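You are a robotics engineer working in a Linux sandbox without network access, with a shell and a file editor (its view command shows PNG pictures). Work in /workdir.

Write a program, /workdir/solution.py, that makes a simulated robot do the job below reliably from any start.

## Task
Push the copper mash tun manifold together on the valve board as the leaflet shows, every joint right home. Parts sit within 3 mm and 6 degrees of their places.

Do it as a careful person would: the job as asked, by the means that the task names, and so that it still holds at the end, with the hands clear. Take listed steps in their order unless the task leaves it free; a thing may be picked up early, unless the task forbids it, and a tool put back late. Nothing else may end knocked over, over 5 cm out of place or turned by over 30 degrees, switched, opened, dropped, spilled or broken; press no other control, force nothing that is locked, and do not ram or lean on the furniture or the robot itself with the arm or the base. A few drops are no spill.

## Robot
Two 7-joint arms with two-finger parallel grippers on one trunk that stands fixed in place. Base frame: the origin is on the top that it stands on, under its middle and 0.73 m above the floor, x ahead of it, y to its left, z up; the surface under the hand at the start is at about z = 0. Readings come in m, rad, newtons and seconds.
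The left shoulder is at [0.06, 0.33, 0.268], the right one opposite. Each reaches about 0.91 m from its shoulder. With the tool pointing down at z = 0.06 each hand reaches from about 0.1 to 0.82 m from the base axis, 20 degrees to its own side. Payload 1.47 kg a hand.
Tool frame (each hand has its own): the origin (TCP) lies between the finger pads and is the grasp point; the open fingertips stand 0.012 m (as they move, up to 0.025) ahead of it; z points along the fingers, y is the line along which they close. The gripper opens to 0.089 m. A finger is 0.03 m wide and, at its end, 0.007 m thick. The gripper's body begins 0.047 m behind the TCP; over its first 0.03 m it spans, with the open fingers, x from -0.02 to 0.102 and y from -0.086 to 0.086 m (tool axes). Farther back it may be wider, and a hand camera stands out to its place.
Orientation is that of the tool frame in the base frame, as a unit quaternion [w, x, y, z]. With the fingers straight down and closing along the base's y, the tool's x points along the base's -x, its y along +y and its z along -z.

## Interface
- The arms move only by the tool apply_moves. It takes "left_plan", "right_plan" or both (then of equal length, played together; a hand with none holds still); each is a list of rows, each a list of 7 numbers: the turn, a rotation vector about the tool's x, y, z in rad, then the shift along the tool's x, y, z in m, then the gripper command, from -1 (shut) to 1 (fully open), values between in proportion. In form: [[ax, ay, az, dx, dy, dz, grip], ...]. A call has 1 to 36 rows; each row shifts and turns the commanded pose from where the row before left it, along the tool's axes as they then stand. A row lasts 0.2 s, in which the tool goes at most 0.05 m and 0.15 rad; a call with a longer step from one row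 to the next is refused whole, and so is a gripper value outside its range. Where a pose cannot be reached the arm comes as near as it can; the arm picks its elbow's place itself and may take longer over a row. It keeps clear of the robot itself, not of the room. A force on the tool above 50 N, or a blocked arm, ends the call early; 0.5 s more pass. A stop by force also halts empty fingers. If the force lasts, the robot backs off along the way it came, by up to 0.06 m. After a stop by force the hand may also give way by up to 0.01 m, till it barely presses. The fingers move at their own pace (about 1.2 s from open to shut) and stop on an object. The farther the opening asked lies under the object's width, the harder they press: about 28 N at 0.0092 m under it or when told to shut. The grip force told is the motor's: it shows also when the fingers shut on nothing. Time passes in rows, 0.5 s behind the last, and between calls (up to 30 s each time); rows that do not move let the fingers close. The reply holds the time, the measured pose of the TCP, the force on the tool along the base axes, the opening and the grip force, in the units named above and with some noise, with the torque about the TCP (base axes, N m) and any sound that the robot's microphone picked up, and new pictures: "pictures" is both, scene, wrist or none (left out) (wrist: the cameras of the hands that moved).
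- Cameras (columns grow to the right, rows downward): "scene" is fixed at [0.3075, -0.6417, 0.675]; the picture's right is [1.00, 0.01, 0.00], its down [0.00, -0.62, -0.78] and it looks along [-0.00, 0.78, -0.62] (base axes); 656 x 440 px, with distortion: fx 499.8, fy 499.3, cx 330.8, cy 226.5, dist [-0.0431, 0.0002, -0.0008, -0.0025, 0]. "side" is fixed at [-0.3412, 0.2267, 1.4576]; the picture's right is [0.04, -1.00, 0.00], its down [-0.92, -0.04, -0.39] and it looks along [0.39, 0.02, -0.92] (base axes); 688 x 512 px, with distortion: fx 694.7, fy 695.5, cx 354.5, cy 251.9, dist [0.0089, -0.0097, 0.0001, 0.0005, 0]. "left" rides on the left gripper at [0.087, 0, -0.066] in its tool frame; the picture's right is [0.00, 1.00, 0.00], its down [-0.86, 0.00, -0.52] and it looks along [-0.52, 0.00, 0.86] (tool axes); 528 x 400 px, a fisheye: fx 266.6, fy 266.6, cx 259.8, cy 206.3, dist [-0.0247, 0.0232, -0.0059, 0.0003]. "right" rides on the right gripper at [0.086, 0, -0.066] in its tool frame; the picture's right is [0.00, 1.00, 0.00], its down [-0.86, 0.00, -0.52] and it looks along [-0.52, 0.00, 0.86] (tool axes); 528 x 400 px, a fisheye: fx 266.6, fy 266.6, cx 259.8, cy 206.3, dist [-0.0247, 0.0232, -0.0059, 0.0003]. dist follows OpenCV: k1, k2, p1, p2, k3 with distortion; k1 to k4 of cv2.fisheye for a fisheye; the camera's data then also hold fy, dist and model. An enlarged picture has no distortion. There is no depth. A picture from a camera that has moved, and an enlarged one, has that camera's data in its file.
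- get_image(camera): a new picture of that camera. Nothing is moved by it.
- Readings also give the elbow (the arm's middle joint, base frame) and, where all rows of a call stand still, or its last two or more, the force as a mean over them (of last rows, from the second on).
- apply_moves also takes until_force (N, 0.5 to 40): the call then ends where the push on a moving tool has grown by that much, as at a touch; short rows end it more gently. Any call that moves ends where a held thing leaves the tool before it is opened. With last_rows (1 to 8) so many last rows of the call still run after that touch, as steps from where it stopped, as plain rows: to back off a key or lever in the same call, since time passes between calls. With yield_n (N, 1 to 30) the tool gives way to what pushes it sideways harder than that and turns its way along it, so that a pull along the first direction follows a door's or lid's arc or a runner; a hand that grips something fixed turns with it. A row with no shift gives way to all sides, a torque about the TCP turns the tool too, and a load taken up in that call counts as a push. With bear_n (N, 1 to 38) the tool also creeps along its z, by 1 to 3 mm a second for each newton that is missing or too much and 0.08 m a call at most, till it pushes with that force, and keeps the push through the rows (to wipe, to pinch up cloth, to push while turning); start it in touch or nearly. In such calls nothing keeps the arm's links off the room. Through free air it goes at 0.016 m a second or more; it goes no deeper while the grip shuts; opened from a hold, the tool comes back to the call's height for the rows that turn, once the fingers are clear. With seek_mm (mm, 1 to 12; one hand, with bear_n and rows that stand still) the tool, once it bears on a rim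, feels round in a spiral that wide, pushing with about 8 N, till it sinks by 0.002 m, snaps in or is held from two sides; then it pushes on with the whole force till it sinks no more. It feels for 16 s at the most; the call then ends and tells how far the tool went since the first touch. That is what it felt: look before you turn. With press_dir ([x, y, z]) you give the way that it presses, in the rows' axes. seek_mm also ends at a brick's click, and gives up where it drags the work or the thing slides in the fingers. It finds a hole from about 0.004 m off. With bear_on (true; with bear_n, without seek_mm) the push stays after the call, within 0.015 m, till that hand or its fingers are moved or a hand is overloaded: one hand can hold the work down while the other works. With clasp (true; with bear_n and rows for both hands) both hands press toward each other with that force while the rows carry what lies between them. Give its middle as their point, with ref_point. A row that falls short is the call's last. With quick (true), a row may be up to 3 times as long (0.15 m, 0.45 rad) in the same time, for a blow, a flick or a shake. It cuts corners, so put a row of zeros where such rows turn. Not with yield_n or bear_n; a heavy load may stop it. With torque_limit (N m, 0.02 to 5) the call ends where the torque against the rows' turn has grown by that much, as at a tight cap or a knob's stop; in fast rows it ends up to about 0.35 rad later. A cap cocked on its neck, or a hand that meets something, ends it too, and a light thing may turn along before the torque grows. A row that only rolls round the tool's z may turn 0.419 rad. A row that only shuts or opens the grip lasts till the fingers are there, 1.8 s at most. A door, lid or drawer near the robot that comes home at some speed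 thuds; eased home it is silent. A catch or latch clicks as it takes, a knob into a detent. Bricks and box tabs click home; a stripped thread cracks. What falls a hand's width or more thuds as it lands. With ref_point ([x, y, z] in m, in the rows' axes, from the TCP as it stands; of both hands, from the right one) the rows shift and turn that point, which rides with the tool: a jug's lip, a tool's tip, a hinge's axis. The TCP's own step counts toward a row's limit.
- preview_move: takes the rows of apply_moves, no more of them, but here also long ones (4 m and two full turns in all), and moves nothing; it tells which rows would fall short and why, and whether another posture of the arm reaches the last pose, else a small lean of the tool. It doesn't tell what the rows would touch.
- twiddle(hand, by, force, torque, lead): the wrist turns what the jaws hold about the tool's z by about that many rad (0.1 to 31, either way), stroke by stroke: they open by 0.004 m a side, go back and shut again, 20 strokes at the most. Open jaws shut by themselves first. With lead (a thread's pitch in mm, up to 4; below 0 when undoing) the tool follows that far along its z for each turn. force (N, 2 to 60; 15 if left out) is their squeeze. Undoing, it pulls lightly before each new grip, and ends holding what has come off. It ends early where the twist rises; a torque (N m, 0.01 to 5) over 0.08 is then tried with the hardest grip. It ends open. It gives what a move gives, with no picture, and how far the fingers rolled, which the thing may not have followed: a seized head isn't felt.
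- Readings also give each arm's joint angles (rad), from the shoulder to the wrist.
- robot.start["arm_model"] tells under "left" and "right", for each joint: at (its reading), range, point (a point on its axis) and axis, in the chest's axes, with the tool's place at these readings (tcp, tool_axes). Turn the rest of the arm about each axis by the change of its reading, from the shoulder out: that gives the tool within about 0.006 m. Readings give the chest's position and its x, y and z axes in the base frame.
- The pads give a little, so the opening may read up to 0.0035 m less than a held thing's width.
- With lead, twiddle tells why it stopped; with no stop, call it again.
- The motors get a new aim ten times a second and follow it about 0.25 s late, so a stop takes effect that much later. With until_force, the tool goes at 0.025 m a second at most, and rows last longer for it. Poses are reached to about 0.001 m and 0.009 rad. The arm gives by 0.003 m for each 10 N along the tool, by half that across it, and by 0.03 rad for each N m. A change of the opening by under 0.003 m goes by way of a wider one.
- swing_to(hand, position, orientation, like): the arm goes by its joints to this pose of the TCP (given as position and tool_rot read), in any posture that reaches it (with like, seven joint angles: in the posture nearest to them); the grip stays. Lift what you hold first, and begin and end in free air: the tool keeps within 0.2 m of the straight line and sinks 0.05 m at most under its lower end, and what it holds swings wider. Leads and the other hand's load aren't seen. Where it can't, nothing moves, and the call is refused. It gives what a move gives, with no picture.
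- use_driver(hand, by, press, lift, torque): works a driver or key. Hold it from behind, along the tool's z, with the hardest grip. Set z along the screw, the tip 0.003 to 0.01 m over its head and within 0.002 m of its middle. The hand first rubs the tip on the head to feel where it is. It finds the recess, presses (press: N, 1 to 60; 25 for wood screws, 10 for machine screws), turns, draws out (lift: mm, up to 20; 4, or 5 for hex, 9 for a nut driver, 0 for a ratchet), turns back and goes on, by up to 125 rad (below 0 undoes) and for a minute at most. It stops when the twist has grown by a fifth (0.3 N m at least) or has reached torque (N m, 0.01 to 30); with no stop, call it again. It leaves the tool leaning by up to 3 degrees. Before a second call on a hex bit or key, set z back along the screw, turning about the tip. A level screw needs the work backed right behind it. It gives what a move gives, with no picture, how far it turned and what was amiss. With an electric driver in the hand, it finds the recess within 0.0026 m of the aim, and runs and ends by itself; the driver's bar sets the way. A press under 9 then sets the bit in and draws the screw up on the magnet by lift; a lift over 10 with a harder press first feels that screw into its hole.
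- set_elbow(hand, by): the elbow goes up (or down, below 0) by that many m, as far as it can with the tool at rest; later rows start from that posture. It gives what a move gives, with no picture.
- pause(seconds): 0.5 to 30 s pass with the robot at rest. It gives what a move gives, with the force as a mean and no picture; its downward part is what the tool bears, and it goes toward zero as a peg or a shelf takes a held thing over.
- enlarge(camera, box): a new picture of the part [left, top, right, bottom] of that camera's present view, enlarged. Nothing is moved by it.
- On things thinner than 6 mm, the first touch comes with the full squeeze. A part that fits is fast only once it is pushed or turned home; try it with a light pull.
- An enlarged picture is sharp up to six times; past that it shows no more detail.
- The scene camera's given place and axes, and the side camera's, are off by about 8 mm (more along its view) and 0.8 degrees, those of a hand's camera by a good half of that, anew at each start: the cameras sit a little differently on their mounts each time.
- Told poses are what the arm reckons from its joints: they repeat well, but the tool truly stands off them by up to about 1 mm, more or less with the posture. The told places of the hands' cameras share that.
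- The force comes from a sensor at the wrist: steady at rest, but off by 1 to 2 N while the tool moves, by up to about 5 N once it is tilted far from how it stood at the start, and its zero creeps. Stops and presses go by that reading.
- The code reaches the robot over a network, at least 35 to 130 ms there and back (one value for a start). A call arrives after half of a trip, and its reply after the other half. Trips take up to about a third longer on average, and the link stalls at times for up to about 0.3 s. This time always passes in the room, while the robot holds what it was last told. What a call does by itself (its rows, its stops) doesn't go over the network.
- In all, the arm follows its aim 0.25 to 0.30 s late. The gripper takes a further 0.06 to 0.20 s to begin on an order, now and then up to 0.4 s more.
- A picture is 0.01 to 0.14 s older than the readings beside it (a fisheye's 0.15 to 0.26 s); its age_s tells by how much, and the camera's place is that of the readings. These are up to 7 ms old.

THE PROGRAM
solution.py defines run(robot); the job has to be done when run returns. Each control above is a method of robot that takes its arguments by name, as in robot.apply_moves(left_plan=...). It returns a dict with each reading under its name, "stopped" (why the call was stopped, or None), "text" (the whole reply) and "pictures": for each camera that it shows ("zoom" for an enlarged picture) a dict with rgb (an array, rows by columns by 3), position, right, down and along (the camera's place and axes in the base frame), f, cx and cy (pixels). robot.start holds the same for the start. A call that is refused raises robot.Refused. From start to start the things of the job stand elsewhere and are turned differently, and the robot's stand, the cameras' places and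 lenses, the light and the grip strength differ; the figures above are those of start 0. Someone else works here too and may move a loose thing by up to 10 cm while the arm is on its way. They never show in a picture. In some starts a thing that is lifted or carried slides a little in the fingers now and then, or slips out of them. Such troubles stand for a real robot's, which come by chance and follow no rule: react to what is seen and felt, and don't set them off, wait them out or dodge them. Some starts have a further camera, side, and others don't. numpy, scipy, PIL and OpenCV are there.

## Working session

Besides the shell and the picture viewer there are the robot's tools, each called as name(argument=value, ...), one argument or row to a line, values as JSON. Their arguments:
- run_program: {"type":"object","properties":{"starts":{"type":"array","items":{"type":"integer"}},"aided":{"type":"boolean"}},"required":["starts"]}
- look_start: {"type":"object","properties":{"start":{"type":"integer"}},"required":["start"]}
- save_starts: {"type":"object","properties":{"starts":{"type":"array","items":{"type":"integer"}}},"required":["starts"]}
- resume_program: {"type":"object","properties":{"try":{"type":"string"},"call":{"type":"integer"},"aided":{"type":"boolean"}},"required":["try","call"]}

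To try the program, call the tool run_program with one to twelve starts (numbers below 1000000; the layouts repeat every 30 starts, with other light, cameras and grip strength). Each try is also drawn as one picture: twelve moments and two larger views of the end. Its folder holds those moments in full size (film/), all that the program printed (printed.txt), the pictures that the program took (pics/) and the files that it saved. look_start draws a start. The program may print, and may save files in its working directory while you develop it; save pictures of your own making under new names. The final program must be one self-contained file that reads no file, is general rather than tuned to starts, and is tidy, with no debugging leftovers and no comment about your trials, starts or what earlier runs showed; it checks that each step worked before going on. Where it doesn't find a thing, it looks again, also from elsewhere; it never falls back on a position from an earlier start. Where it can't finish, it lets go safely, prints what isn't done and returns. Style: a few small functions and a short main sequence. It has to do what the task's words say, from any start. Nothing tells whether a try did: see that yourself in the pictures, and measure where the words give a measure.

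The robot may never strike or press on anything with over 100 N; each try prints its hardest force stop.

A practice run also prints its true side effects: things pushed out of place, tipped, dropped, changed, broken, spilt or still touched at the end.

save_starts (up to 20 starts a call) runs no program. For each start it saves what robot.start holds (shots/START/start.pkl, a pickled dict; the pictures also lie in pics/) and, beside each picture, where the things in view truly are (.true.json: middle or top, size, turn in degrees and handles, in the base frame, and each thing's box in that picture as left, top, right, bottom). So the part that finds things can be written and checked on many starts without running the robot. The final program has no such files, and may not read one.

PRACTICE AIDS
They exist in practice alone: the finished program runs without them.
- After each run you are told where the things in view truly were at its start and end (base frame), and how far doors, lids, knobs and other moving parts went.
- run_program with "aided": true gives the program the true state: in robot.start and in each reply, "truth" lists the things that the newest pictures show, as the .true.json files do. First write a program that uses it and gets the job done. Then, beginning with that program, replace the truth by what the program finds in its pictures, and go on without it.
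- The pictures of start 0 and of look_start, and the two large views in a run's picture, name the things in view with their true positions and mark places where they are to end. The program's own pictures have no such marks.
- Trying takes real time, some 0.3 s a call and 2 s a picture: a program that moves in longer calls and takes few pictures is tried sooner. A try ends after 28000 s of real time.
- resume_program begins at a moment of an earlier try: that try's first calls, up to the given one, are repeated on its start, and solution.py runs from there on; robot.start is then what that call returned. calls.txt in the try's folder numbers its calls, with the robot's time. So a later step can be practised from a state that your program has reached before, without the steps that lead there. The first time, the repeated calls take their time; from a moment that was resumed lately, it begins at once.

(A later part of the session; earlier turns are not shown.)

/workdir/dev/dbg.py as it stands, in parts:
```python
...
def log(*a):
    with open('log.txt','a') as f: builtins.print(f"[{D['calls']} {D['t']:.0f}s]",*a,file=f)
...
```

run_program(
  starts=[1,2,3,4,5,6,7,8,10,16],
  aided=true,
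)

```text
start 1: the program ran to its end; ended at 2153 s after 1761 calls; force stops 0; side effects: none; picture: runs/033_start1/film.png
truly, at the start (base frame, m): valve board middle [0.346, 0.345, 0.028], turned -90.0 degrees; drilled pipe middle [0.402, 0.747, 0.02], turned -86.0 degrees; stop end middle [0.477, 0.703, 0.023], turned 172.0 degrees; drilled pipe middle [0.061, 0.673, 0.011], turned 17.0 degrees; stop end middle [0.549, 0.722, 0.014], turned -126.0 degrees; drilled pipe middle [0.242, 0.875, 0.011], turned -50.0 degrees; stop end middle [0.18, 0.463, 0.014], turned 123.0 degrees; drilled pipe middle [0.412, 0.591, 0.02], turned -86.0 degrees; stop end middle [0.461, 0.853, 0.014], turned -158.0 degrees; copper tee middle [0.357, 0.063, 0.023], turned -90.0 degrees; short pipe middle [0.504, 0.09, 0.011], turned 50.0 degrees; copper tee middle [0.142, 0.251, 0.014], turned -31.0 degrees; short pipe middle [0.512, -0.078, 0.011], turned -171.0 degrees; copper tee middle [0.109, 0.139, 0.014], turned -125.0 degrees; short pipe middle [0.173, -0.111, 0.011], turned 28.0 degrees; copper elbow middle [0.34, -0.07, 0.023], turned 66.0 degrees
truly, at the end (base frame, m): valve board middle [0.345, 0.346, 0.028], turned -90.0 degrees; drilled pipe middle [0.336, 0.326, 0.03], turned 90.0 degrees; stop end middle [0.266, 0.326, 0.031], turned -90.0 degrees; drilled pipe middle [0.335, 0.251, 0.03], turned -90.0 degrees; stop end middle [0.266, 0.251, 0.031], turned -90.0 degrees; drilled pipe middle [0.335, 0.176, 0.03], turned -90.0 degrees; stop end middle [0.266, 0.4, 0.031], turned -89.0 degrees; drilled pipe middle [0.336, 0.401, 0.03], turned -90.0 degrees; stop end middle [0.266, 0.176, 0.031], turned -90.0 degrees; copper tee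 middle [0.417, 0.327, 0.031], turned -90.0 degrees; short pipe middle [0.425, 0.364, 0.03], turned 90.0 degrees; copper tee middle [0.416, 0.401, 0.031], turned -90.0 degrees; short pipe middle [0.425, 0.29, 0.03], turned 89.0 degrees; copper tee middle [0.416, 0.252, 0.031], turned -90.0 degrees; short pipe middle [0.425, 0.214, 0.03], turned -90.0 degrees; copper elbow middle [0.416, 0.185, 0.031], turned -90.0 degrees

start 2: the program ran to its end; ended at 1849 s after 1401 calls; force stops 0; side effects: none; picture: runs/033_start2/film.png
truly, at the start (base frame, m): valve board middle [0.35, 0.346, 0.028], turned -90.0 degrees; drilled pipe middle [0.499, 0.811, 0.011], turned 2.0 degrees; stop end middle [0.198, 0.612, 0.014], turned -93.0 degrees; drilled pipe middle [0.111, 0.8, 0.011], turned -143.0 degrees; stop end middle [0.312, 0.718, 0.023], turned -60.0 degrees; drilled pipe middle [0.382, 0.762, 0.02], turned 159.0 degrees; stop end middle [0.178, 0.345, 0.014], turned 149.0 degrees; drilled pipe middle [0.388, 0.601, 0.02], turned -90.0 degrees; stop end middle [0.163, 0.583, 0.014], turned 32.0 degrees; copper tee middle [0.149, -0.028, 0.014], turned 155.0 degrees; short pipe middle [0.196, 0.181, 0.011], turned 58.0 degrees; copper tee middle [0.092, 0.121, 0.014], turned -167.0 degrees; short pipe middle [0.435, 0.083, 0.02], turned 43.0 degrees; copper tee middle [0.522, -0.055, 0.014], turned 65.0 degrees; short pipe middle [0.152, -0.101, 0.011], turned -11.0 degrees; copper elbow middle [0.352, -0.01, 0.023], turned 78.0 degrees
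truly, at the end (base frame, m): valve board middle [0.349, 0.346, 0.028], turned -89.0 degrees; drilled pipe middle [0.34, 0.25, 0.03], turned 90.0 degrees; stop end middle [0.272, 0.25, 0.031], turned 1.0 degrees; drilled pipe middle [0.341, 0.175, 0.03], turned 91.0 degrees; stop end middle [0.273, 0.174, 0.031], turned -89.0 degrees; drilled pipe middle [0.339, 0.325, 0.03], turned 90.0 degrees; stop end middle [0.27, 0.399, 0.031], turned -90.0 degrees; drilled pipe middle [0.339, 0.4, 0.03], turned 91.0 degrees; stop end middle [0.269, 0.325, 0.031], turned -90.0 degrees; copper tee middle [0.42, 0.251, 0.031], turned -89.0 degrees; short pipe middle [0.429, 0.288, 0.03], turned 90.0 degrees; copper tee middle [0.42, 0.402, 0.031], turned -88.0 degrees; short pipe middle [0.429, 0.364, 0.03], turned -92.0 degrees; copper tee middle [0.42, 0.326, 0.031], turned -89.0 degrees; short pipe middle [0.429, 0.214, 0.03], turned 90.0 degrees; copper elbow middle [0.421, 0.185, 0.031], turned -89.0 degrees

start 3: the program ran to its end; ended at 2839 s after 1900 calls; force stops 0; side effects: manifold cap3 is still touched; picture: runs/033_start3/film.png
truly, at the start (base frame, m): valve board middle [0.345, 0.052, 0.028], turned -89.0 degrees; drilled pipe middle [0.503, 0.561, 0.011], turned -132.0 degrees; stop end middle [0.19, 0.219, 0.014], turned 41.0 degrees; drilled pipe middle [0.23, 0.531, 0.011], turned -88.0 degrees; stop end middle [0.152, 0.05, 0.014], turned 174.0 degrees; drilled pipe middle [0.421, 0.352, 0.02], turned -90.0 degrees; stop end middle [0.336, 0.442, 0.023], turned 33.0 degrees; drilled pipe middle [0.461, 0.302, 0.02], turned 85.0 degrees; stop end middle [0.339, 0.296, 0.023], turned 75.0 degrees; copper tee middle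 [0.441, -0.384, 0.023], turned 53.0 degrees; short pipe middle [0.118, -0.206, 0.011], turned -33.0 degrees; copper tee middle [0.38, -0.234, 0.023], turned 179.0 degrees; short pipe middle [0.307, -0.26, 0.02], turned 166.0 degrees; copper tee middle [0.604, -0.232, 0.014], turned 22.0 degrees; short pipe middle [0.285, -0.156, 0.011], turned 0.0 degrees; copper elbow middle [0.207, -0.199, 0.019], turned -81.0 degrees
truly, at the end (base frame, m): valve board middle [0.345, 0.052, 0.028], turned -89.0 degrees; drilled pipe middle [0.336, -0.118, 0.03], turned -90.0 degrees; stop end middle [0.266, 0.031, 0.031], turned -89.0 degrees; drilled pipe middle [0.336, -0.043, 0.03], turned -90.0 degrees; stop end middle [0.266, 0.103, 0.031], turned -89.0 degrees; drilled pipe middle [0.336, 0.032, 0.03], turned -89.0 degrees; stop end middle [0.336, 0.442, 0.023], turned 33.0 degrees; drilled pipe middle [0.335, 0.106, 0.03], turned -88.0 degrees; stop end middle [0.234, -0.044, 0.075], turned -89.0 degrees; copper tee middle [0.417, 0.033, 0.031], turned -89.0 degrees; short pipe middle [0.426, -0.08, 0.03], turned -91.0 degrees; copper tee middle [0.417, -0.043, 0.031], turned -89.0 degrees; short pipe middle [0.426, -0.005, 0.03], turned -90.0 degrees; copper tee middle [0.415, 0.108, 0.031], turned -88.0 degrees; short pipe middle [0.425, 0.07, 0.03], turned -90.0 degrees; copper elbow middle [0.417, -0.109, 0.031], turned -90.0 degrees

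start 4: the program ran to its end; ended at 2202 s after 1751 calls; force stops 0; side effects: none; picture: runs/033_start4/film.png
truly, at the start (base frame, m): valve board middle [0.346, 0.045, 0.028], turned -90.0 degrees; drilled pipe middle [0.348, 0.58, 0.011], turned 147.0 degrees; stop end middle [0.194, 0.299, 0.014], turned 34.0 degrees; drilled pipe middle [0.388, 0.405, 0.02], turned -90.0 degrees; stop end middle [0.459, 0.565, 0.014], turned -43.0 degrees; drilled pipe middle [0.388, 0.353, 0.02], turned -90.0 degrees; stop end middle [0.281, 0.279, 0.023], turned -178.0 degrees; drilled pipe middle [0.198, 0.438, 0.011], turned -5.0 degrees; stop end middle [0.265, 0.562, 0.014], turned 140.0 degrees; copper tee middle [0.117, -0.158, 0.014], turned -171.0 degrees; short pipe middle [0.19, -0.136, 0.011], turned -128.0 degrees; copper tee middle [0.435, -0.363, 0.023], turned -41.0 degrees; short pipe middle [0.469, -0.188, 0.02], turned -8.0 degrees; copper tee middle [0.52, -0.256, 0.014], turned 59.0 degrees; short pipe middle [0.294, -0.403, 0.016], turned -75.0 degrees; copper elbow middle [0.23, -0.416, 0.014], turned 41.0 degrees
truly, at the end (base frame, m): valve board middle [0.345, 0.045, 0.028], turned -90.0 degrees; drilled pipe middle [0.336, -0.05, 0.03], turned 90.0 degrees; stop end middle [0.267, 0.024, 0.031], turned -90.0 degrees; drilled pipe middle [0.335, 0.025, 0.03], turned -89.0 degrees; stop end middle [0.264, -0.049, 0.031], turned -90.0 degrees; drilled pipe middle [0.335, 0.1, 0.03], turned 91.0 degrees; stop end middle [0.265, 0.099, 0.031], turned -89.0 degrees; drilled pipe middle [0.337, -0.125, 0.03], turned -90.0 degrees; stop end middle [0.263, -0.125, 0.031], turned -91.0 degrees; copper tee middle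 [0.416, 0.026, 0.031], turned -90.0 degrees; short pipe middle [0.425, -0.013, 0.03], turned 91.0 degrees; copper tee middle [0.416, -0.05, 0.031], turned -90.0 degrees; short pipe middle [0.425, 0.063, 0.03], turned -90.0 degrees; copper tee middle [0.416, 0.101, 0.031], turned 90.0 degrees; short pipe middle [0.425, -0.088, 0.03], turned 91.0 degrees; copper elbow middle [0.417, -0.116, 0.031], turned -90.0 degrees

start 5: the program ran to its end; ended at 1686 s after 1297 calls; force stops 0; side effects: none; picture: runs/033_start5/film.png
truly, at the start (base frame, m): valve board middle [0.332, 0.254, 0.028], turned -90.0 degrees; drilled pipe middle [0.232, 0.673, 0.02], turned -47.0 degrees; stop end middle [0.354, 0.597, 0.023], turned -62.0 degrees; drilled pipe middle [0.14, 0.501, 0.011], turned -141.0 degrees; stop end middle [0.562, 0.669, 0.014], turned 165.0 degrees; drilled pipe middle [0.388, 0.553, 0.02], turned -90.0 degrees; stop end middle [0.274, 0.778, 0.014], turned -54.0 degrees; drilled pipe middle [0.388, 0.501, 0.02], turned -90.0 degrees; stop end middle [0.517, 0.502, 0.014], turned -68.0 degrees; copper tee middle [0.345, -0.01, 0.023], turned -25.0 degrees; short pipe middle [0.098, -0.07, 0.011], turned -180.0 degrees; copper tee middle [0.14, -0.172, 0.014], turned -123.0 degrees; short pipe middle [0.165, -0.048, 0.011], turned -45.0 degrees; copper tee middle [0.544, -0.131, 0.014], turned 63.0 degrees; short pipe middle [0.131, 0.154, 0.011], turned 102.0 degrees; copper elbow middle [0.444, -0.168, 0.023], turned 141.0 degrees
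truly, at the end (base frame, m): valve board middle [0.332, 0.255, 0.028], turned -90.0 degrees; drilled pipe middle [0.322, 0.085, 0.03], turned -90.0 degrees; stop end middle [0.252, 0.311, 0.031], turned -90.0 degrees; drilled pipe middle [0.322, 0.235, 0.03], turned -90.0 degrees; stop end middle [0.253, 0.16, 0.031], turned -90.0 degrees; drilled pipe middle [0.322, 0.16, 0.03], turned 90.0 degrees; stop end middle [0.253, 0.085, 0.031], turned -90.0 degrees; drilled pipe middle [0.322, 0.31, 0.03], turned -90.0 degrees; stop end middle [0.254, 0.235, 0.031], turned -90.0 degrees; copper tee middle [0.403, 0.31, 0.031], turned -91.0 degrees; short pipe middle [0.411, 0.197, 0.03], turned 92.0 degrees; copper tee middle [0.403, 0.16, 0.031], turned -91.0 degrees; short pipe middle [0.411, 0.272, 0.03], turned -91.0 degrees; copper tee middle [0.402, 0.235, 0.031], turned -90.0 degrees; short pipe middle [0.411, 0.122, 0.03], turned 90.0 degrees; copper elbow middle [0.403, 0.094, 0.031], turned -90.0 degrees

start 6: the program ran to its end; ended at 2011 s after 1436 calls; force stops 0; side effects: none; picture: runs/033_start6/film.png
truly, at the start (base frame, m): valve board middle [0.328, -0.263, 0.028], turned -93.0 degrees; drilled pipe middle [0.319, 0.259, 0.011], turned -123.0 degrees; stop end middle [0.102, 0.123, 0.014], turned 133.0 degrees; drilled pipe middle [0.397, 0.091, 0.02], turned -88.0 degrees; stop end middle [0.171, -0.18, 0.014], turned -31.0 degrees; drilled pipe middle [0.399, 0.039, 0.02], turned -88.0 degrees; stop end middle [0.118, -0.03, 0.014], turned 98.0 degrees; drilled pipe middle [0.444, -0.01, 0.02], turned 93.0 degrees; stop end middle [0.185, 0.013, 0.014], turned -118.0 degrees; copper tee middle [0.327, -0.574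, 0.023], turned -163.0 degrees; short pipe middle [0.1, -0.44, 0.011], turned 163.0 degrees; copper tee middle [0.155, -0.711, 0.014], turned -31.0 degrees; short pipe middle [0.094, -0.589, 0.011], turned 87.0 degrees; copper tee middle [0.518, -0.589, 0.014], turned 23.0 degrees; short pipe middle [0.449, -0.518, 0.02], turned 25.0 degrees; copper elbow middle [0.516, -0.694, 0.014], turned 78.0 degrees
truly, at the end (base frame, m): valve board middle [0.328, -0.263, 0.028], turned -93.0 degrees; drilled pipe middle [0.309, -0.433, 0.03], turned -93.0 degrees; stop end middle [0.241, -0.429, 0.031], turned -93.0 degrees; drilled pipe middle [0.313, -0.357, 0.03], turned -93.0 degrees; stop end middle [0.252, -0.205, 0.031], turned -92.0 degrees; drilled pipe middle [0.322, -0.208, 0.03], turned 87.0 degrees; stop end middle [0.248, -0.279, 0.031], turned -93.0 degrees; drilled pipe middle [0.318, -0.282, 0.03], turned 87.0 degrees; stop end middle [0.245, -0.354, 0.031], turned -93.0 degrees; copper tee middle [0.402, -0.212, 0.031], turned -93.0 degrees; short pipe middle [0.4, -0.399, 0.03], turned -92.0 degrees; copper tee middle [0.393, -0.361, 0.031], turned -92.0 degrees; short pipe middle [0.404, -0.324, 0.03], turned 85.0 degrees; copper tee middle [0.398, -0.286, 0.031], turned -94.0 degrees; short pipe middle [0.409, -0.249, 0.03], turned 87.0 degrees; copper elbow middle [0.39, -0.428, 0.031], turned -94.0 degrees

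start 7: the program ran to its end; ended at 1724 s after 1332 calls; force stops 0; side effects: none; picture: runs/033_start7/film.png
truly, at the start (base frame, m): valve board middle [0.341, 0.051, 0.028], turned -91.0 degrees; drilled pipe middle [0.279, 0.539, 0.011], turned -102.0 degrees; stop end middle [0.47, 0.464, 0.023], turned 12.0 degrees; drilled pipe middle [0.388, 0.405, 0.02], turned -90.0 degrees; stop end middle [0.422, 0.53, 0.014], turned -153.0 degrees; drilled pipe middle [0.388, 0.353, 0.02], turned -90.0 degrees; stop end middle [0.193, 0.401, 0.014], turned -79.0 degrees; drilled pipe middle [0.388, 0.301, 0.02], turned -90.0 degrees; stop end middle [0.516, 0.287, 0.014], turned -72.0 degrees; copper tee middle [0.517, -0.363, 0.014], turned 151.0 degrees; short pipe middle [0.12, -0.002, 0.011], turned -92.0 degrees; copper tee middle [0.297, -0.257, 0.023], turned -102.0 degrees; short pipe middle [0.267, -0.446, 0.011], turned -142.0 degrees; copper tee middle [0.491, -0.255, 0.019], turned 9.0 degrees; short pipe middle [0.18, -0.268, 0.011], turned -60.0 degrees; copper elbow middle [0.436, -0.352, 0.023], turned 162.0 degrees
truly, at the end (base frame, m): valve board middle [0.341, 0.051, 0.028], turned -91.0 degrees; drilled pipe middle [0.33, -0.118, 0.03], turned 90.0 degrees; stop end middle [0.26, -0.043, 0.031], turned -91.0 degrees; drilled pipe middle [0.331, -0.043, 0.03], turned -91.0 degrees; stop end middle [0.26, -0.118, 0.031], turned -91.0 degrees; drilled pipe middle [0.331, 0.031, 0.03], turned -91.0 degrees; stop end middle [0.262, 0.107, 0.031], turned 180.0 degrees; drilled pipe middle [0.332, 0.106, 0.03], turned 90.0 degrees; stop end middle [0.261, 0.032, 0.031], turned -91.0 degrees; copper tee middle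 [0.411, -0.045, 0.031], turned -91.0 degrees; short pipe middle [0.421, 0.068, 0.03], turned -91.0 degrees; copper tee middle [0.412, 0.03, 0.031], turned -90.0 degrees; short pipe middle [0.419, -0.082, 0.03], turned 89.0 degrees; copper tee middle [0.413, 0.105, 0.031], turned -91.0 degrees; short pipe middle [0.42, -0.007, 0.03], turned -90.0 degrees; copper elbow middle [0.41, -0.11, 0.031], turned -91.0 degrees

start 8: the program ran to its end; ended at 1730 s after 809 calls; force stops 0; side effects: none; picture: runs/033_start8/film.png
truly, at the start (base frame, m): valve board middle [0.355, -0.27, 0.028], turned 89.0 degrees; drilled pipe middle [0.408, 0.219, 0.017], turned 0.0 degrees; stop end middle [0.499, 0.142, 0.014], turned 33.0 degrees; drilled pipe middle [0.388, 0.105, 0.02], turned -90.0 degrees; stop end middle [0.173, 0.231, 0.014], turned -9.0 degrees; drilled pipe middle [0.14, -0.014, 0.011], turned 139.0 degrees; stop end middle [0.304, 0.065, 0.023], turned -113.0 degrees; drilled pipe middle [0.368, -0.062, 0.011], turned -91.0 degrees; stop end middle [0.521, -0.008, 0.014], turned -87.0 degrees; copper tee middle [0.137, -0.237, 0.014], turned -128.0 degrees; short pipe middle [0.391, -0.555, 0.02], turned 161.0 degrees; copper tee middle [0.515, -0.674, 0.014], turned 92.0 degrees; short pipe middle [0.518, -0.549, 0.011], turned -163.0 degrees; copper tee middle [0.063, -0.436, 0.014], turned 21.0 degrees; short pipe middle [0.349, -0.643, 0.02], turned 73.0 degrees; copper elbow middle [0.117, -0.601, 0.014], turned 50.0 degrees
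truly, at the end (base frame, m): valve board middle [0.355, -0.27, 0.028], turned 89.0 degrees; drilled pipe middle [0.408, 0.219, 0.017], turned 0.0 degrees; stop end middle [0.499, 0.142, 0.014], turned 33.0 degrees; drilled pipe middle [0.388, 0.105, 0.02], turned -90.0 degrees; stop end middle [0.173, 0.231, 0.014], turned -9.0 degrees; drilled pipe middle [0.14, -0.014, 0.011], turned 139.0 degrees; stop end middle [0.304, 0.065, 0.023], turned -113.0 degrees; drilled pipe middle [0.368, -0.062, 0.011], turned -91.0 degrees; stop end middle [0.521, -0.008, 0.014], turned -87.0 degrees; copper tee middle [0.283, -0.321, 0.031], turned 89.0 degrees; short pipe middle [0.429, -0.326, 0.028], turned 89.0 degrees; copper tee middle [0.515, -0.674, 0.014], turned 92.0 degrees; short pipe middle [0.518, -0.549, 0.011], turned -163.0 degrees; copper tee middle [0.063, -0.436, 0.014], turned 21.0 degrees; short pipe middle [0.349, -0.643, 0.02], turned 73.0 degrees; copper elbow middle [0.117, -0.601, 0.014], turned 50.0 degrees

start 10: the program ran to its end; ended at 1872 s after 1508 calls; force stops 0; side effects: none; picture: runs/033_start10/film.png
truly, at the start (base frame, m): valve board middle [0.296, 0.045, 0.028], turned -90.0 degrees; drilled pipe middle [0.284, 0.574, 0.011], turned 74.0 degrees; stop end middle [0.143, 0.504, 0.014], turned 46.0 degrees; drilled pipe middle [0.335, 0.39, 0.02], turned -89.0 degrees; stop end middle [0.268, 0.497, 0.014], turned 30.0 degrees; drilled pipe middle [0.459, 0.375, 0.011], turned 178.0 degrees; stop end middle [0.131, 0.223, 0.014], turned -180.0 degrees; drilled pipe middle [0.337, 0.286, 0.02], turned -89.0 degrees; stop end middle [0.384, 0.493, 0.014], turned -129.0 degrees; copper tee middle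 [0.079, -0.166, 0.014], turned 158.0 degrees; short pipe middle [0.14, 0.079, 0.011], turned -79.0 degrees; copper tee middle [0.2, -0.282, 0.023], turned -171.0 degrees; short pipe middle [0.071, -0.081, 0.011], turned 125.0 degrees; copper tee middle [0.421, -0.275, 0.02], turned -3.0 degrees; short pipe middle [0.319, -0.37, 0.02], turned -21.0 degrees; copper elbow middle [0.404, -0.347, 0.023], turned 67.0 degrees
truly, at the end (base frame, m): valve board middle [0.296, 0.045, 0.028], turned -90.0 degrees; drilled pipe middle [0.286, -0.125, 0.03], turned -90.0 degrees; stop end middle [0.216, -0.051, 0.031], turned -90.0 degrees; drilled pipe middle [0.287, 0.025, 0.03], turned 90.0 degrees; stop end middle [0.216, 0.025, 0.031], turned -90.0 degrees; drilled pipe middle [0.286, -0.05, 0.03], turned 90.0 degrees; stop end middle [0.217, 0.1, 0.031], turned -90.0 degrees; drilled pipe middle [0.286, 0.1, 0.03], turned -90.0 degrees; stop end middle [0.216, -0.125, 0.031], turned -91.0 degrees; copper tee middle [0.367, -0.05, 0.031], turned -90.0 degrees; short pipe middle [0.376, 0.063, 0.03], turned -92.0 degrees; copper tee middle [0.367, 0.025, 0.031], turned -90.0 degrees; short pipe middle [0.376, -0.013, 0.03], turned 89.0 degrees; copper tee middle [0.368, 0.1, 0.031], turned -90.0 degrees; short pipe middle [0.375, -0.088, 0.03], turned -90.0 degrees; copper elbow middle [0.367, -0.117, 0.031], turned -91.0 degrees

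start 16: the program ran to its end; ended at 1874 s after 1391 calls; force stops 0; side effects: none; picture: runs/033_start16/film.png
truly, at the start (base frame, m): valve board middle [0.346, 0.156, 0.028], turned -94.0 degrees; drilled pipe middle [0.397, 0.659, 0.011], turned -86.0 degrees; stop end middle [0.223, 0.62, 0.011], turned -167.0 degrees; drilled pipe middle [0.388, 0.505, 0.02], turned -90.0 degrees; stop end middle [0.194, 0.432, 0.014], turned 127.0 degrees; drilled pipe middle [0.388, 0.453, 0.02], turned -90.0 degrees; stop end middle [0.518, 0.586, 0.014], turned -104.0 degrees; drilled pipe middle [0.388, 0.401, 0.02], turned -90.0 degrees; stop end middle [0.112, 0.532, 0.014], turned 86.0 degrees; copper tee middle [0.11, -0.222, 0.014], turned 130.0 degrees; short pipe middle [0.158, 0.141, 0.011], turned 77.0 degrees; copper tee middle [0.514, -0.094, 0.014], turned 19.0 degrees; short pipe middle [0.342, -0.216, 0.02], turned 22.0 degrees; copper tee middle [0.133, -0.104, 0.014], turned 147.0 degrees; short pipe middle [0.523, -0.31, 0.011], turned -124.0 degrees; copper elbow middle [0.492, -0.254, 0.018], turned 174.0 degrees
truly, at the end (base frame, m): valve board middle [0.346, 0.156, 0.028], turned -94.0 degrees; drilled pipe middle [0.325, -0.012, 0.03], turned 86.0 degrees; stop end middle [0.257, -0.007, 0.031], turned -94.0 degrees; drilled pipe middle [0.33, 0.062, 0.03], turned -94.0 degrees; stop end middle [0.271, 0.216, 0.031], turned -94.0 degrees; drilled pipe middle [0.335, 0.137, 0.03], turned 86.0 degrees; stop end middle [0.262, 0.067, 0.031], turned -93.0 degrees; drilled pipe middle [0.34, 0.211, 0.03], turned -93.0 degrees; stop end middle [0.266, 0.141, 0.031], turned -94.0 degrees; copper tee middle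 [0.411, 0.057, 0.031], turned -94.0 degrees; short pipe middle [0.427, 0.169, 0.03], turned -96.0 degrees; copper tee middle [0.421, 0.207, 0.031], turned -93.0 degrees; short pipe middle [0.422, 0.094, 0.03], turned 87.0 degrees; copper tee middle [0.415, 0.132, 0.031], turned -94.0 degrees; short pipe middle [0.417, 0.019, 0.03], turned 86.0 degrees; copper elbow middle [0.406, -0.009, 0.031], turned -4.0 degrees
```

```bash
cd /workdir; cat > dev/sum.sh <<'E'
for d in runs/$1_start*; do echo "== $d"; grep -E "With [0-9]+ parts|ADJUSTED|TRUE|Error|END|SHOVED|Not done|REFUSED|not where|WRONG" $d/log.txt | sed -E 's/(ADJUSTED [0-9]+ fault [0-9.]+).*/\1/; s/ [0-9]+s\]/]/; s/With ([0-9]+) parts fitted: /#\1 /; s/REFUSED.*/REF/' | cut -c1-130 | tr '\n' ';' | sed 's/;\[/ [/g'; echo; done
E
sh dev/sum.sh 033
```

```text
== runs/033_start1
[122] #0 the tee has slipped. [558] #6 the elbow catches on the rim. [786] #9 the drilled pipe has slipped. [952] ADJUSTED 6 fault 0.9 [1132] #13 the stop end has slipped. [1274] ADJUSTED 4 fault 1.7 [1285]   WRONG WAY [1285] #14 the stop end does not lie as it seemed to. [1301]   WRONG WAY [1301] #14 the stop end does not lie as it seemed to. [1409]   WRONG WAY [1409] #15 the stop end does not lie as it seemed to. [1493] ADJUSTED 6 fault 2.3 [1531] ADJUSTED 13 fault 0.5 [1559] ADJUSTED 14 fault 0.9 [1599] ADJUSTED 6 fault 2.1 [1655] ADJUSTED 6 fault 2.0 [1711] ADJUSTED 6 fault 1.3 [1760] TRUE errors [0.5 1.  1.7 1.8 1.2 0.9 0.7 1.5 1.4 1.1 1.2 0.7 0.7 0.6 0.6] worst 1.8 [1761] END real 2134 cpu 191;
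== runs/033_start10
[358]   REF [360]   REF [361]   REF [363]   REF [364]   REF [366]   REF [676] #8 the drilled pipe has slipped. [991] #12 a finger landed on something. [1118] #13 a finger landed on something. [1305] ADJUSTED 4 fault 0.5 [1331] ADJUSTED 6 fault 0.5 [1359] ADJUSTED 11 fault 1.4 [1391] ADJUSTED 13 fault 0.3 [1419] ADJUSTED 14 fault 0.5 [1466] ADJUSTED 12 fault 0.3 [1507] TRUE errors [1.2 1.3 0.7 0.8 0.8 0.7 0.7 1.1 1.4 1.1 1.1 0.3 0.6 0.9 0.3] worst 1.4 [1508] END real 1851 cpu 155;
== runs/033_start16
[870] ADJUSTED 4 fault 0.3 [1263] ADJUSTED 6 fault 0.4 [1293] ADJUSTED 12 fault 1.8 [1349] ADJUSTED 12 fault 1.3 [1390] TRUE errors [ 1.4  1.2  0.9  0.9  0.7  0.9 18.1  1.1  1.3  1.2  1.9  1.1  0.7  1.7  2.3] worst 18.1 [1391] END real 1940 cpu 232;
== runs/033_start2
[605] #7 the drilled pipe catches on the rim. [1198] ADJUSTED 2 fault 0.9 [1226] ADJUSTED 4 fault 0.7 [1252] ADJUSTED 6 fault 0.5 [1267]   WRONG WAY [1267] #15 the stop end does not lie as it seemed to. [1359] ADJUSTED 12 fault 1.1 [1400] TRUE errors [1.2 0.9 0.6 1.2 1.1 1.3 0.8 1.2 1.2 1.1 1.1 1.2 0.9 1.3 1.6] worst 1.6 [1401] END real 1847 cpu 167;
== runs/033_start3
[122] #0 the tee has slipped. [171] The stop end is not where it was seen. [250] SHOVED left short pipe [ 0.3327 -0.1693  0.0106] [ 0.0546 -0.0123  0.    ] [-0. -0. -1.] [270] #1 the short pipe has slipped. [313] #1 the short pipe has slipped. [549] The tee is not where it was seen. [593] The tee is not where it was seen. [665] The tee is not where it was seen. [704] The tee is not where it was seen. [743] The tee is not where it was seen. [782] The tee is not where it was seen. [879] #4 no loose tee is in sight. [971] #4 the tee has slipped. [1393] #10 the drilled pipe has slipped. [1616] #12 the stop end catches on the rim. [1748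] #13 a finger landed on something. [1823] #13 the stop end catches on the rim.;    if D['calls']>globals().get('MAXCALLS',1900): raise RuntimeError('too many calls');RuntimeError: too many calls [1901] END real 3076 cpu 702;
== runs/033_start4
[118] #0 the tee has slipped. [712] SHOVED right drilled pipe [0.1996 0.4621 0.0089] [0.0027 0.0309 0.    ] [-0.1182  0.2708 -0.9553] [792] #10 a finger landed on something. [813] #10 a finger landed on something. [973] #12 the stop end has slipped. [1048] ADJUSTED 10 fault 1.0 [1088] #12 a finger landed on something. [1186]   WRONG WAY [1186] #13 the stop end does not lie as it seemed to. [1283] ADJUSTED 4 fault 1.1 [1294]   WRONG WAY [1294] #14 the stop end does not lie as it seemed to. [1402] ADJUSTED 4 fault 0.7 [1428] ADJUSTED 6 fault 0.7 [1452] ADJUSTED 11 fault 2.6 [1508] ADJUSTED 11 fault 1.6 [1538] ADJUSTED 13 fault 0.8 [1564] ADJUSTED 14 fault 0.8 [1588] ADJUSTED 0 fault 0.5 [1632] ADJUSTED 12 fault 1.8 [1660] ADJUSTED 13 fault 3.0 [1689] ADJUSTED 0 fault 0.7 [1750] TRUE errors [17.3  1.   1.3  0.7  0.5  0.7  0.9  1.1  1.1  1.3  1.8  0.6  1.4  2.5  3.1] worst 17.3 [1751] END real 2221 cpu 217;
== runs/033_start5
[171] #1 the short pipe does not lie as it seemed to. [184]   REF [186]   REF [186] #1 the right hand cannot get there. [311] #2 the tee catches on the rim. [390]   REF [392]   REF [392] #3 the right hand cannot get there. [533]   REF [535]   REF [535] #5 the right hand cannot get there. [547]   REF [549]   REF [549] #5 the right hand cannot get there. [1239] ADJUSTED 2 fault 1.0 [1296] TRUE errors [0.6 0.9 1.1 0.8 0.7 0.7 1.  1.1 1.1 1.1 1.1 1.4 1.5 0.6 0.8] worst 1.5 [1297] END real 1607 cpu 139;
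== runs/033_start6
[303] SHOVED right short pipe [ 0.0937 -0.4654  0.009 ] [-0.0083 -0.0299  0.    ] [-0.1179  0.5092 -0.8525] [309] The short pipe is not where it was seen. [322] #3 the right arm would meet the robot itself. [509] #5 the short pipe has slipped. [659] #7 the fingers missed the drilled pipe. [721] #7 the drilled pipe catches on the rim. [973] #10 the drilled pipe has slipped. [1360] ADJUSTED 4 fault 0.8 [1386] ADJUSTED 6 fault 0.3 [1435] TRUE errors [0.8 1.1 0.6 1.2 1.6 1.5 1.6 1.7 1.6 1.5 1.6 0.8 0.7 1.  0.6] worst 1.7 [1436] END real 1971 cpu 201;
== runs/033_start7
[300] #3 the left arm would meet the robot itself. [319] SHOVED right short pipe [ 0.2685 -0.4201  0.0121] [0.0022 0.0309 0.    ] [ 0.1598  0.2486 -0.9553] [334] SHOVED right short pipe [ 0.2723 -0.4137  0.0095] [0.0065 0.0303 0.    ] [ 0.1931  0.2237 -0.9553] [968] #12 a finger landed on something. [1039] #12 the stop end has slid in the fingers. [1211]   WRONG WAY [1211] #14 the stop end does not lie as it seemed to. [1227]   WRONG WAY [1227] #14 the stop end does not lie as it seemed to. [1331] TRUE errors [0.7 0.9 0.6 0.9 0.4 0.9 1.4 1.1 1.  1.8 1.7 0.6 0.7 0.9 0.6] worst 1.8 [1332] END real 1681 cpu 174;
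== runs/033_start8
[808] Not done: the next part could not be fitted. 1 of 15 parts are fitted. [809] END real 2982 cpu 1600;
```

```bash
cd /workdir && awk -F'[][ ]' '$2>=95 && $2<=300' runs/033_start8/log.txt | grep -v "recognise1\|creep miss" | cut -c1-190 | head -60
```

```text
[100 130s] PREPARED ['right', 'left'] 15 mill [-0.    -0.568  0.029]
[107 146s]   recognise2 1.2s tee [ 0.1425 -0.2421  0.0119] yaw 52 tilt 0.7 q 0.90 | copper tee err [-1.3  0.3 -2.1] dyaw -0.2 ttilt 0
[107 146s]   plan 1.3s right cost 0.86 w 0.044 z [-0.32 -0.42 -0.85] lay z [ 0.01  0.53 -0.85]
[113 159s]   confirmed True tee 177/230 0.0s | copper tee err [-2.6 -3.1 -2.1] dyaw 0.3 ttilt 0
[123 176s]   carried 0.1s posture differs [-0.07 -0.18  0.    2.82  0.89  0.76  0.77] [ 0.33 -0.2  -0.41  2.83  0.81  0.7   0.83]
[124 179s]   stop: stopped in row 10 (right hand): FORCE
[126 181s] FETCHED tee [-0.0727  0.0625  0.0129]
[132 186s]   recognise2 1.4s tee [ 0.3371 -0.2522  0.0289] yaw -91 tilt 1.2 q 0.90 | copper tee err [-1.1  0.6 -2.3] dyaw -0.3 ttilt 0
[139 194s]   confirmed True tee 232/274 0.0s | copper tee err [-0.9 -0.2 -0.2] dyaw -0.4 ttilt 0
[149 206s]   carried 0.0s 
[152 208s]   confirmed True tee 120/133 0.0s | copper tee err [ 0.1 -0.3 -0. ] dyaw -0.1 ttilt 0
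[152 208s]   confirmed True stub 40/41 0.1s 
[156 218s]   stop: stopped in row 9 (right hand): FORCE
[162 223s]   confirmed True tee 200/235 0.3s | copper tee err [-0.8  0.5 -0.4] dyaw 0.4 ttilt 0
[162 223s]   measured 0 [-2.2 -0. ] fault 2.2 right
[162 223s] JOINED 0 right -1 1.28 0:[-2.2 -0. ]T[-2.2 -0.2]
[168 228s]   recognise2 1.0s short pipe [ 0.3902 -0.5548  0.0203] yaw 163 tilt 4.6 q 0.89 | short pipe err [-0.8  0.2  0.3] dyaw 2.1 ttilt 0
[168 228s]   plan 52.9s right cost 0.23 w 0.022 z [-0. -0. -1.] lay z [ 0.    0.08 -1.  ]
[173 264s]   confirmed True short pipe 119/158 0.0s | short pipe err [ 0.6 -0.   0.3] dyaw -0.6 ttilt 0
[183 281s]   carried 0.1s 
[184 283s]   stop: stopped in row 10 (right hand): FORCE
[186 286s] FETCHED short pipe [-0.0376  0.0614  0.0116]
[192 291s]   recognise2 1.1s short pipe [ 0.3399 -0.2866  0.0269] yaw -91 tilt 1.0 q 0.90 | short pipe err [-0.1 -0.6 -1.1] dyaw -0.0 ttilt 25
[192 291s]   plan 52.8s right cost 0.87 w 0.022 z [ 0. -0. -1.] lay z [ 0.  0. -1.]
[199 325s]   confirmed True short pipe 132/158 0.0s | short pipe err [-0.   0.1  0.5] dyaw 0.5 ttilt 25
[209 338s]   carried 0.0s 
[210 340s]   stop: stopped in row 10 (right hand): FORCE
[212 343s] FETCHED short pipe [-0.0387  0.062   0.011 ]
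[218 348s]   recognise2 1.1s short pipe [ 0.3226 -0.2861  0.028 ] yaw 88 tilt 1.9 q 0.89 | short pipe err [-0.4 -0.1 -0. ] dyaw 178.7 ttilt 40
[218 348s]   plan 52.9s right cost 0.87 w 0.022 z [ 0. -0. -1.] lay z [-0.  0. -1.]
[225 385s]   confirmed True short pipe 135/158 0.0s | short pipe err [-0.6 -1.1  0.5] dyaw 179.7 ttilt 40
[235 402s]   carried 0.2s posture differs [ 0.02 -0.32  0.    2.93 -0.    0.53 -1.54] [ 0.65 -0.4  -0.74  2.91 -0.5   0.59 -1.19]
[236 404s]   stop: stopped in row 10 (right hand): FORCE
[238 407s] FETCHED short pipe [-0.0002  0.0627  0.0112]
[238 407s]   posture differs right [ 0.02 -0.6   0.    2.8  -0.    0.95 -1.55] [ 0.6  -0.71 -0.57  2.79 -0.43  1.02 -1.18]
[243 410s]   recognise2 1.1s short pipe [ 0.3352 -0.3246  0.0275] yaw 89 tilt 1.8 q 0.89 | short pipe err [-0.8 -0.6 -0.5] dyaw 0.1 ttilt 34
[243 410s]   plan 53.8s right cost 0.87 w 0.022 z [ 0. -0. -1.] lay z [-0.  0. -1.]
[250 448s]   confirmed True short pipe 128/158 0.0s | short pipe err [-0.8 -1.1  0.5] dyaw 0.0 ttilt 34
[260 464s]   carried 0.2s posture differs [ 0.02 -0.32  0.    2.93 -0.    0.53 -1.53] [ 0.58 -0.38 -0.66  2.91 -0.44  0.58 -1.23]
[261 467s]   stop: stopped in row 10 (right hand): FORCE
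[263 470s] FETCHED short pipe [0.0001 0.0625 0.0109]
[263 470s]   posture differs right [ 0.02 -0.6   0.    2.8  -0.    0.95 -1.55] [ 0.54 -0.69 -0.52  2.79 -0.38  1.01 -1.22]
[268 473s]   recognise2 1.2s short pipe [ 0.336  -0.3241  0.0274] yaw -92 tilt 2.4 q 0.89 | short pipe err [ 0.  -0.1 -0.6] dyaw -0.8 ttilt 34
[268 473s]   plan 55.6s right cost 0.87 w 0.022 z [ 0. -0. -1.] lay z [ 0.  0. -1.]
[275 508s]   confirmed True short pipe 130/158 0.0s | short pipe err [-0.4  0.9  0.5] dyaw -0.6 ttilt 34
[285 520s]   carried 0.0s 
[286 522s]   stop: stopped in row 10 (right hand): FORCE
[288 525s] FETCHED short pipe [-0.0015  0.0624  0.0112]
[294 530s]   recognise2 1.1s short pipe [ 0.3361 -0.3243  0.0283] yaw -92 tilt 2.1 q 0.92 | short pipe err [ 0.1 -0.3  0.3] dyaw -1.2 ttilt 34
[294 530s]   plan 58.4s right cost 0.93 w 0.046 z [ 0.  0. -1.] lay z [ 0.  0. -1.]
```

```bash
cd /workdir && awk -F'[][ ]' '($2>=122 && $2<=200)||($2>=535 && $2<=600)' runs/033_start3/log.txt | grep -v "creep miss" | cut -c1-170 | head -70; grep -A1 PREPARED runs/033*/log.txt | grep PREP | cut -c1-120
```

```text
[122 180s]   stop: stopped in row 6 (right hand): the held thing left the tool
[122 180s] With 0 parts fitted: the tee has slipped.
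[123 181s]   stop: stopped in row 1 (right hand): the held thing left the tool
[138 204s]   recognise1 0.7s stop end [0.3619 0.0618 0.0302] yaw -164 tilt 2.7 q 0.82 | valve board err [16.9  9.8  2.2] dyaw 104.7 ttilt 0
[138 204s]   recognise1 3.5s elbow [0.3813 0.0734 0.0051] yaw -144 tilt 68.1 q 0.71 | copper tee err [  4.3  -2.2 -34.5] dyaw 35.6 ttilt 90
[139 204s]   recognise1 0.5s stop end [0.1532 0.0496 0.0152] yaw -98 tilt 2.2 q 0.94 | stop end err [ 1.2 -0.4  1.2] dyaw -1.5 ttilt 0
[145 213s]   recognise2 5.8s stop end [0.3614 0.0662 0.0446] yaw -159 tilt 3.3 q 0.64 | copper tee err [-10.6  -1.8  -3.4] dyaw 21.5 ttilt 90
[145 213s]   recognise2 5.5s stop end [0.3801 0.0695 0.0255] yaw 102 tilt 87.6 q 0.68 | copper tee err [  8.1   1.5 -22.5] dyaw -77.5 ttilt 90
[145 213s]   plan 3.2s left cost 0.68 w 0.027 z [ 0.27  0.11 -0.96] lay z [-0.    0.35 -0.94]
[152 235s]   confirmed True stop end 74/114 0.0s | copper tee err [-13.   -4.7  -3.4] dyaw 17.4 ttilt 90
[162 250s]   carried 0.1s 
[163 251s]   stop: stopped in row 3 (left hand): FORCE
[165 253s] FETCHED stop end [0.0415 0.1149 0.0262]
[171 258s] The stop end is not where it was seen.
[178 266s]   recognise2 1.3s tee [ 0.6005 -0.224   0.0133] yaw -158 tilt 1.3 q 0.88 | copper tee err [-0.2 -0.1 -0.7] dyaw 0.2 ttilt 0
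[178 266s]   plan 0.9s right cost 1.33 w 0.027 z [-0. -0. -1.] lay z [-0.    0.02 -1.  ]
[184 279s]   confirmed True tee 200/228 0.0s | copper tee err [-0.3  0.4 -0.7] dyaw -0.1 ttilt 0
[195 299s]   carried 0.1s 
[196 302s]   stop: stopped in row 9 (right hand): FORCE
[198 304s] FETCHED tee [-0.0003  0.154   0.0149]
[538 776s]   recognise1 0.6s elbow [ 0.2152 -0.205   0.0173] yaw 102 tilt 6.4 q 0.87 | copper elbow err [-2.1  0.8 -3.1] dyaw 2.6 ttilt 16
[539 776s]   recognise1 0.6s short pipe [ 0.1134 -0.2048  0.0048] yaw -33 tilt 2.4 q 0.92 | short pipe err [-4.6  1.2 -6.2] dyaw 0.3 ttilt 0
[549 792s]   recognise2 6.0s [0.306 0.172 0.023]
[549 792s] The tee is not where it was seen.
[553 802s]   recognise1 3.6s stop end [0.3084 0.1748 0.0095] yaw 120 tilt 64.2 q 0.66 | copper tee err [  0.4  10.8 -38.5] dyaw -156.1 ttilt 90
[553 802s]   recognise1 3.9s stop end [0.3089 0.1507 0.0236] yaw -89 tilt 3.1 q 0.78 | copper tee err [  0.9 -13.3 -24.4] dyaw -4.6 ttilt 90
[554 802s]   recognise1 0.7s stop end [0.1905 0.2193 0.0151] yaw 131 tilt 0.3 q 0.92 | stop end err [0.5 0.3 1.1] dyaw -0.1 ttilt 0
[558 816s]   recognise1 1.0s drilled pipe [0.4986 0.5599 0.0248] yaw 140 tilt 6.9 q 0.93 | drilled pipe err [-4.4 -1.1 13.8] dyaw -177.7 ttilt 18
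[558 816s]   recognise1 4.8s [0.502 0.56  0.017]
[559 816s]   recognise1 0.9s drilled pipe [0.2306 0.5313 0.0131] yaw 2 tilt 0.8 q 0.97 | drilled pipe err [0.6 0.3 2.1] dyaw 0.2 ttilt 0
[559 816s]   recognise1 4.6s [0.23  0.532 0.017]
[560 816s]   recognise1 0.6s stop end [0.3352 0.4419 0.0224] yaw 123 tilt 1.6 q 0.95 | stop end err [-0.8 -0.1 -0.6] dyaw -0.2 ttilt 0
[564 831s]   recognise1 0.9s drilled pipe [0.4602 0.3016 0.0211] yaw 175 tilt 0.4 q 0.96 | drilled pipe err [-0.8 -0.4  1.1] dyaw -0.3 ttilt 3
[564 831s]   recognise1 0.9s drilled pipe [0.4226 0.3511 0.0165] yaw -0 tilt 1.7 q 0.98 | drilled pipe err [ 1.6 -0.9 -3.5] dyaw -0.5 ttilt 4
[564 831s]   recognise1 4.2s [0.464 0.302 0.017]
[566 831s]   recognise1 0.5s stop end [0.335  0.4421 0.0223] yaw 124 tilt 0.7 q 0.90 | stop end err [-1.   0.1 -0.7] dyaw 0.5 ttilt 0
[567 831s]   recognise1 0.5s stop end [0.3389 0.2956 0.0218] yaw 164 tilt 3.3 q 0.94 | stop end err [-0.1 -0.4 -1.2] dyaw -0.8 ttilt 0
[571 844s]   recognise1 3.5s tee [0.3062 0.1727 0.0226] yaw 109 tilt 88.8 q 0.78 | copper tee err [ -1.7   0.  -24.8] dyaw -167.0 ttilt 90
[572 844s]   recognise1 0.5s stop end [0.1907 0.219  0.0145] yaw 131 tilt 2.8 q 0.93 | stop end err [0.7 0.  0.5] dyaw 0.4 ttilt 0
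[573 844s]   recognise1 0.6s stop end [0.153  0.0496 0.0147] yaw -98 tilt 1.8 q 0.94 | stop end err [ 1.  -0.4  0.7] dyaw -1.5 ttilt 0
[577 851s]   recognise1 0.5s stop end [0.1526 0.0486 0.0137] yaw -95 tilt 1.5 q 0.95 | stop end err [ 0.6 -1.4 -0.3] dyaw 0.6 ttilt 0
[582 858s]   recognise1 0.7s elbow [ 0.2158 -0.2054  0.0182] yaw 102 tilt 6.6 q 0.88 | copper elbow err [-1.5  0.4 -2.2] dyaw 2.6 ttilt 16
[583 858s]   recognise1 0.6s short pipe [ 0.1155 -0.2054  0.0081] yaw -32 tilt 2.4 q 0.87 | short pipe err [-2.5  0.6 -2.9] dyaw 0.6 ttilt 0
[593 874s]   recognise2 5.4s stop end [0.307  0.1721 0.0238] yaw -172 tilt 88.3 q 0.60 | copper tee err [ -1.    8.1 -24.2] dyaw -87.7 ttilt 90
[593 874s]   recognise2 5.4s stop end [0.2999 0.1533 0.0355] yaw -88 tilt 0.3 q 0.61 | copper tee err [ -8.1 -10.7 -12.5] dyaw -4.0 ttilt 90
[593 874s]   recognise2 5.1s [0.306 0.173 0.023]
[593 874s] The tee is not where it was seen.
[597 893s]   recognise1 0.8s drilled pipe [0.4974 0.5604 0.0264] yaw 140 tilt 6.5 q 0.93 | drilled pipe err [-5.6 -0.6 15.4] dyaw -177.8 ttilt 18
[597 893s]   recognise1 4.0s [0.502 0.56  0.017]
[598 893s]   recognise1 0.9s drilled pipe [0.2303 0.5314 0.0126] yaw -178 tilt 0.7 q 0.97 | drilled pipe err [0.3 0.4 1.6] dyaw -179.8 ttilt 0
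[598 893s]   recognise1 4.2s [0.23  0.532 0.017]
[599 893s]   recognise1 0.6s stop end [0.3349 0.4421 0.0225] yaw 123 tilt 1.5 q 0.95 | stop end err [-1.1  0.1 -0.5] dyaw -0.2 ttilt 0
runs/033_start1/log.txt:[100 137s] PREPARED ['left', 'right'] 15 mill [ 0.011 -0.579  0.029]
runs/033_start10/log.txt:[99 135s] PREPARED ['left', 'right'] 15 mill [ 0.01  -0.582  0.029]
runs/033_start16/log.txt:[97 142s] PREPARED ['left', 'right'] 16 mill [ 0.01  -0.593  0.029]
runs/033_start2/log.txt:[97 141s] PREPARED ['left', 'right'] 15 mill [ 0.008 -0.583  0.029]
runs/033_start3/log.txt:[99 137s] PREPARED ['left', 'right'] 15 mill [ 0.009 -0.587  0.029]
runs/033_start4/log.txt:[98 132s] PREPARED ['left', 'right'] 15 mill None
runs/033_start5/log.txt:[97 129s] PREPARED ['left', 'right'] 15 mill [ 0.022 -0.59   0.029]
runs/033_start6/log.txt:[95 133s] PREPARED ['right', 'left'] 15 mill [ 0.028 -0.569  0.029]
runs/033_start7/log.txt:[97 133s] PREPARED ['left', 'right'] 15 mill [ 0.013 -0.586  0.029]
runs/033_start8/log.txt:[100 130s] PREPARED ['right', 'left'] 15 mill [-0.    -0.568  0.029]
```

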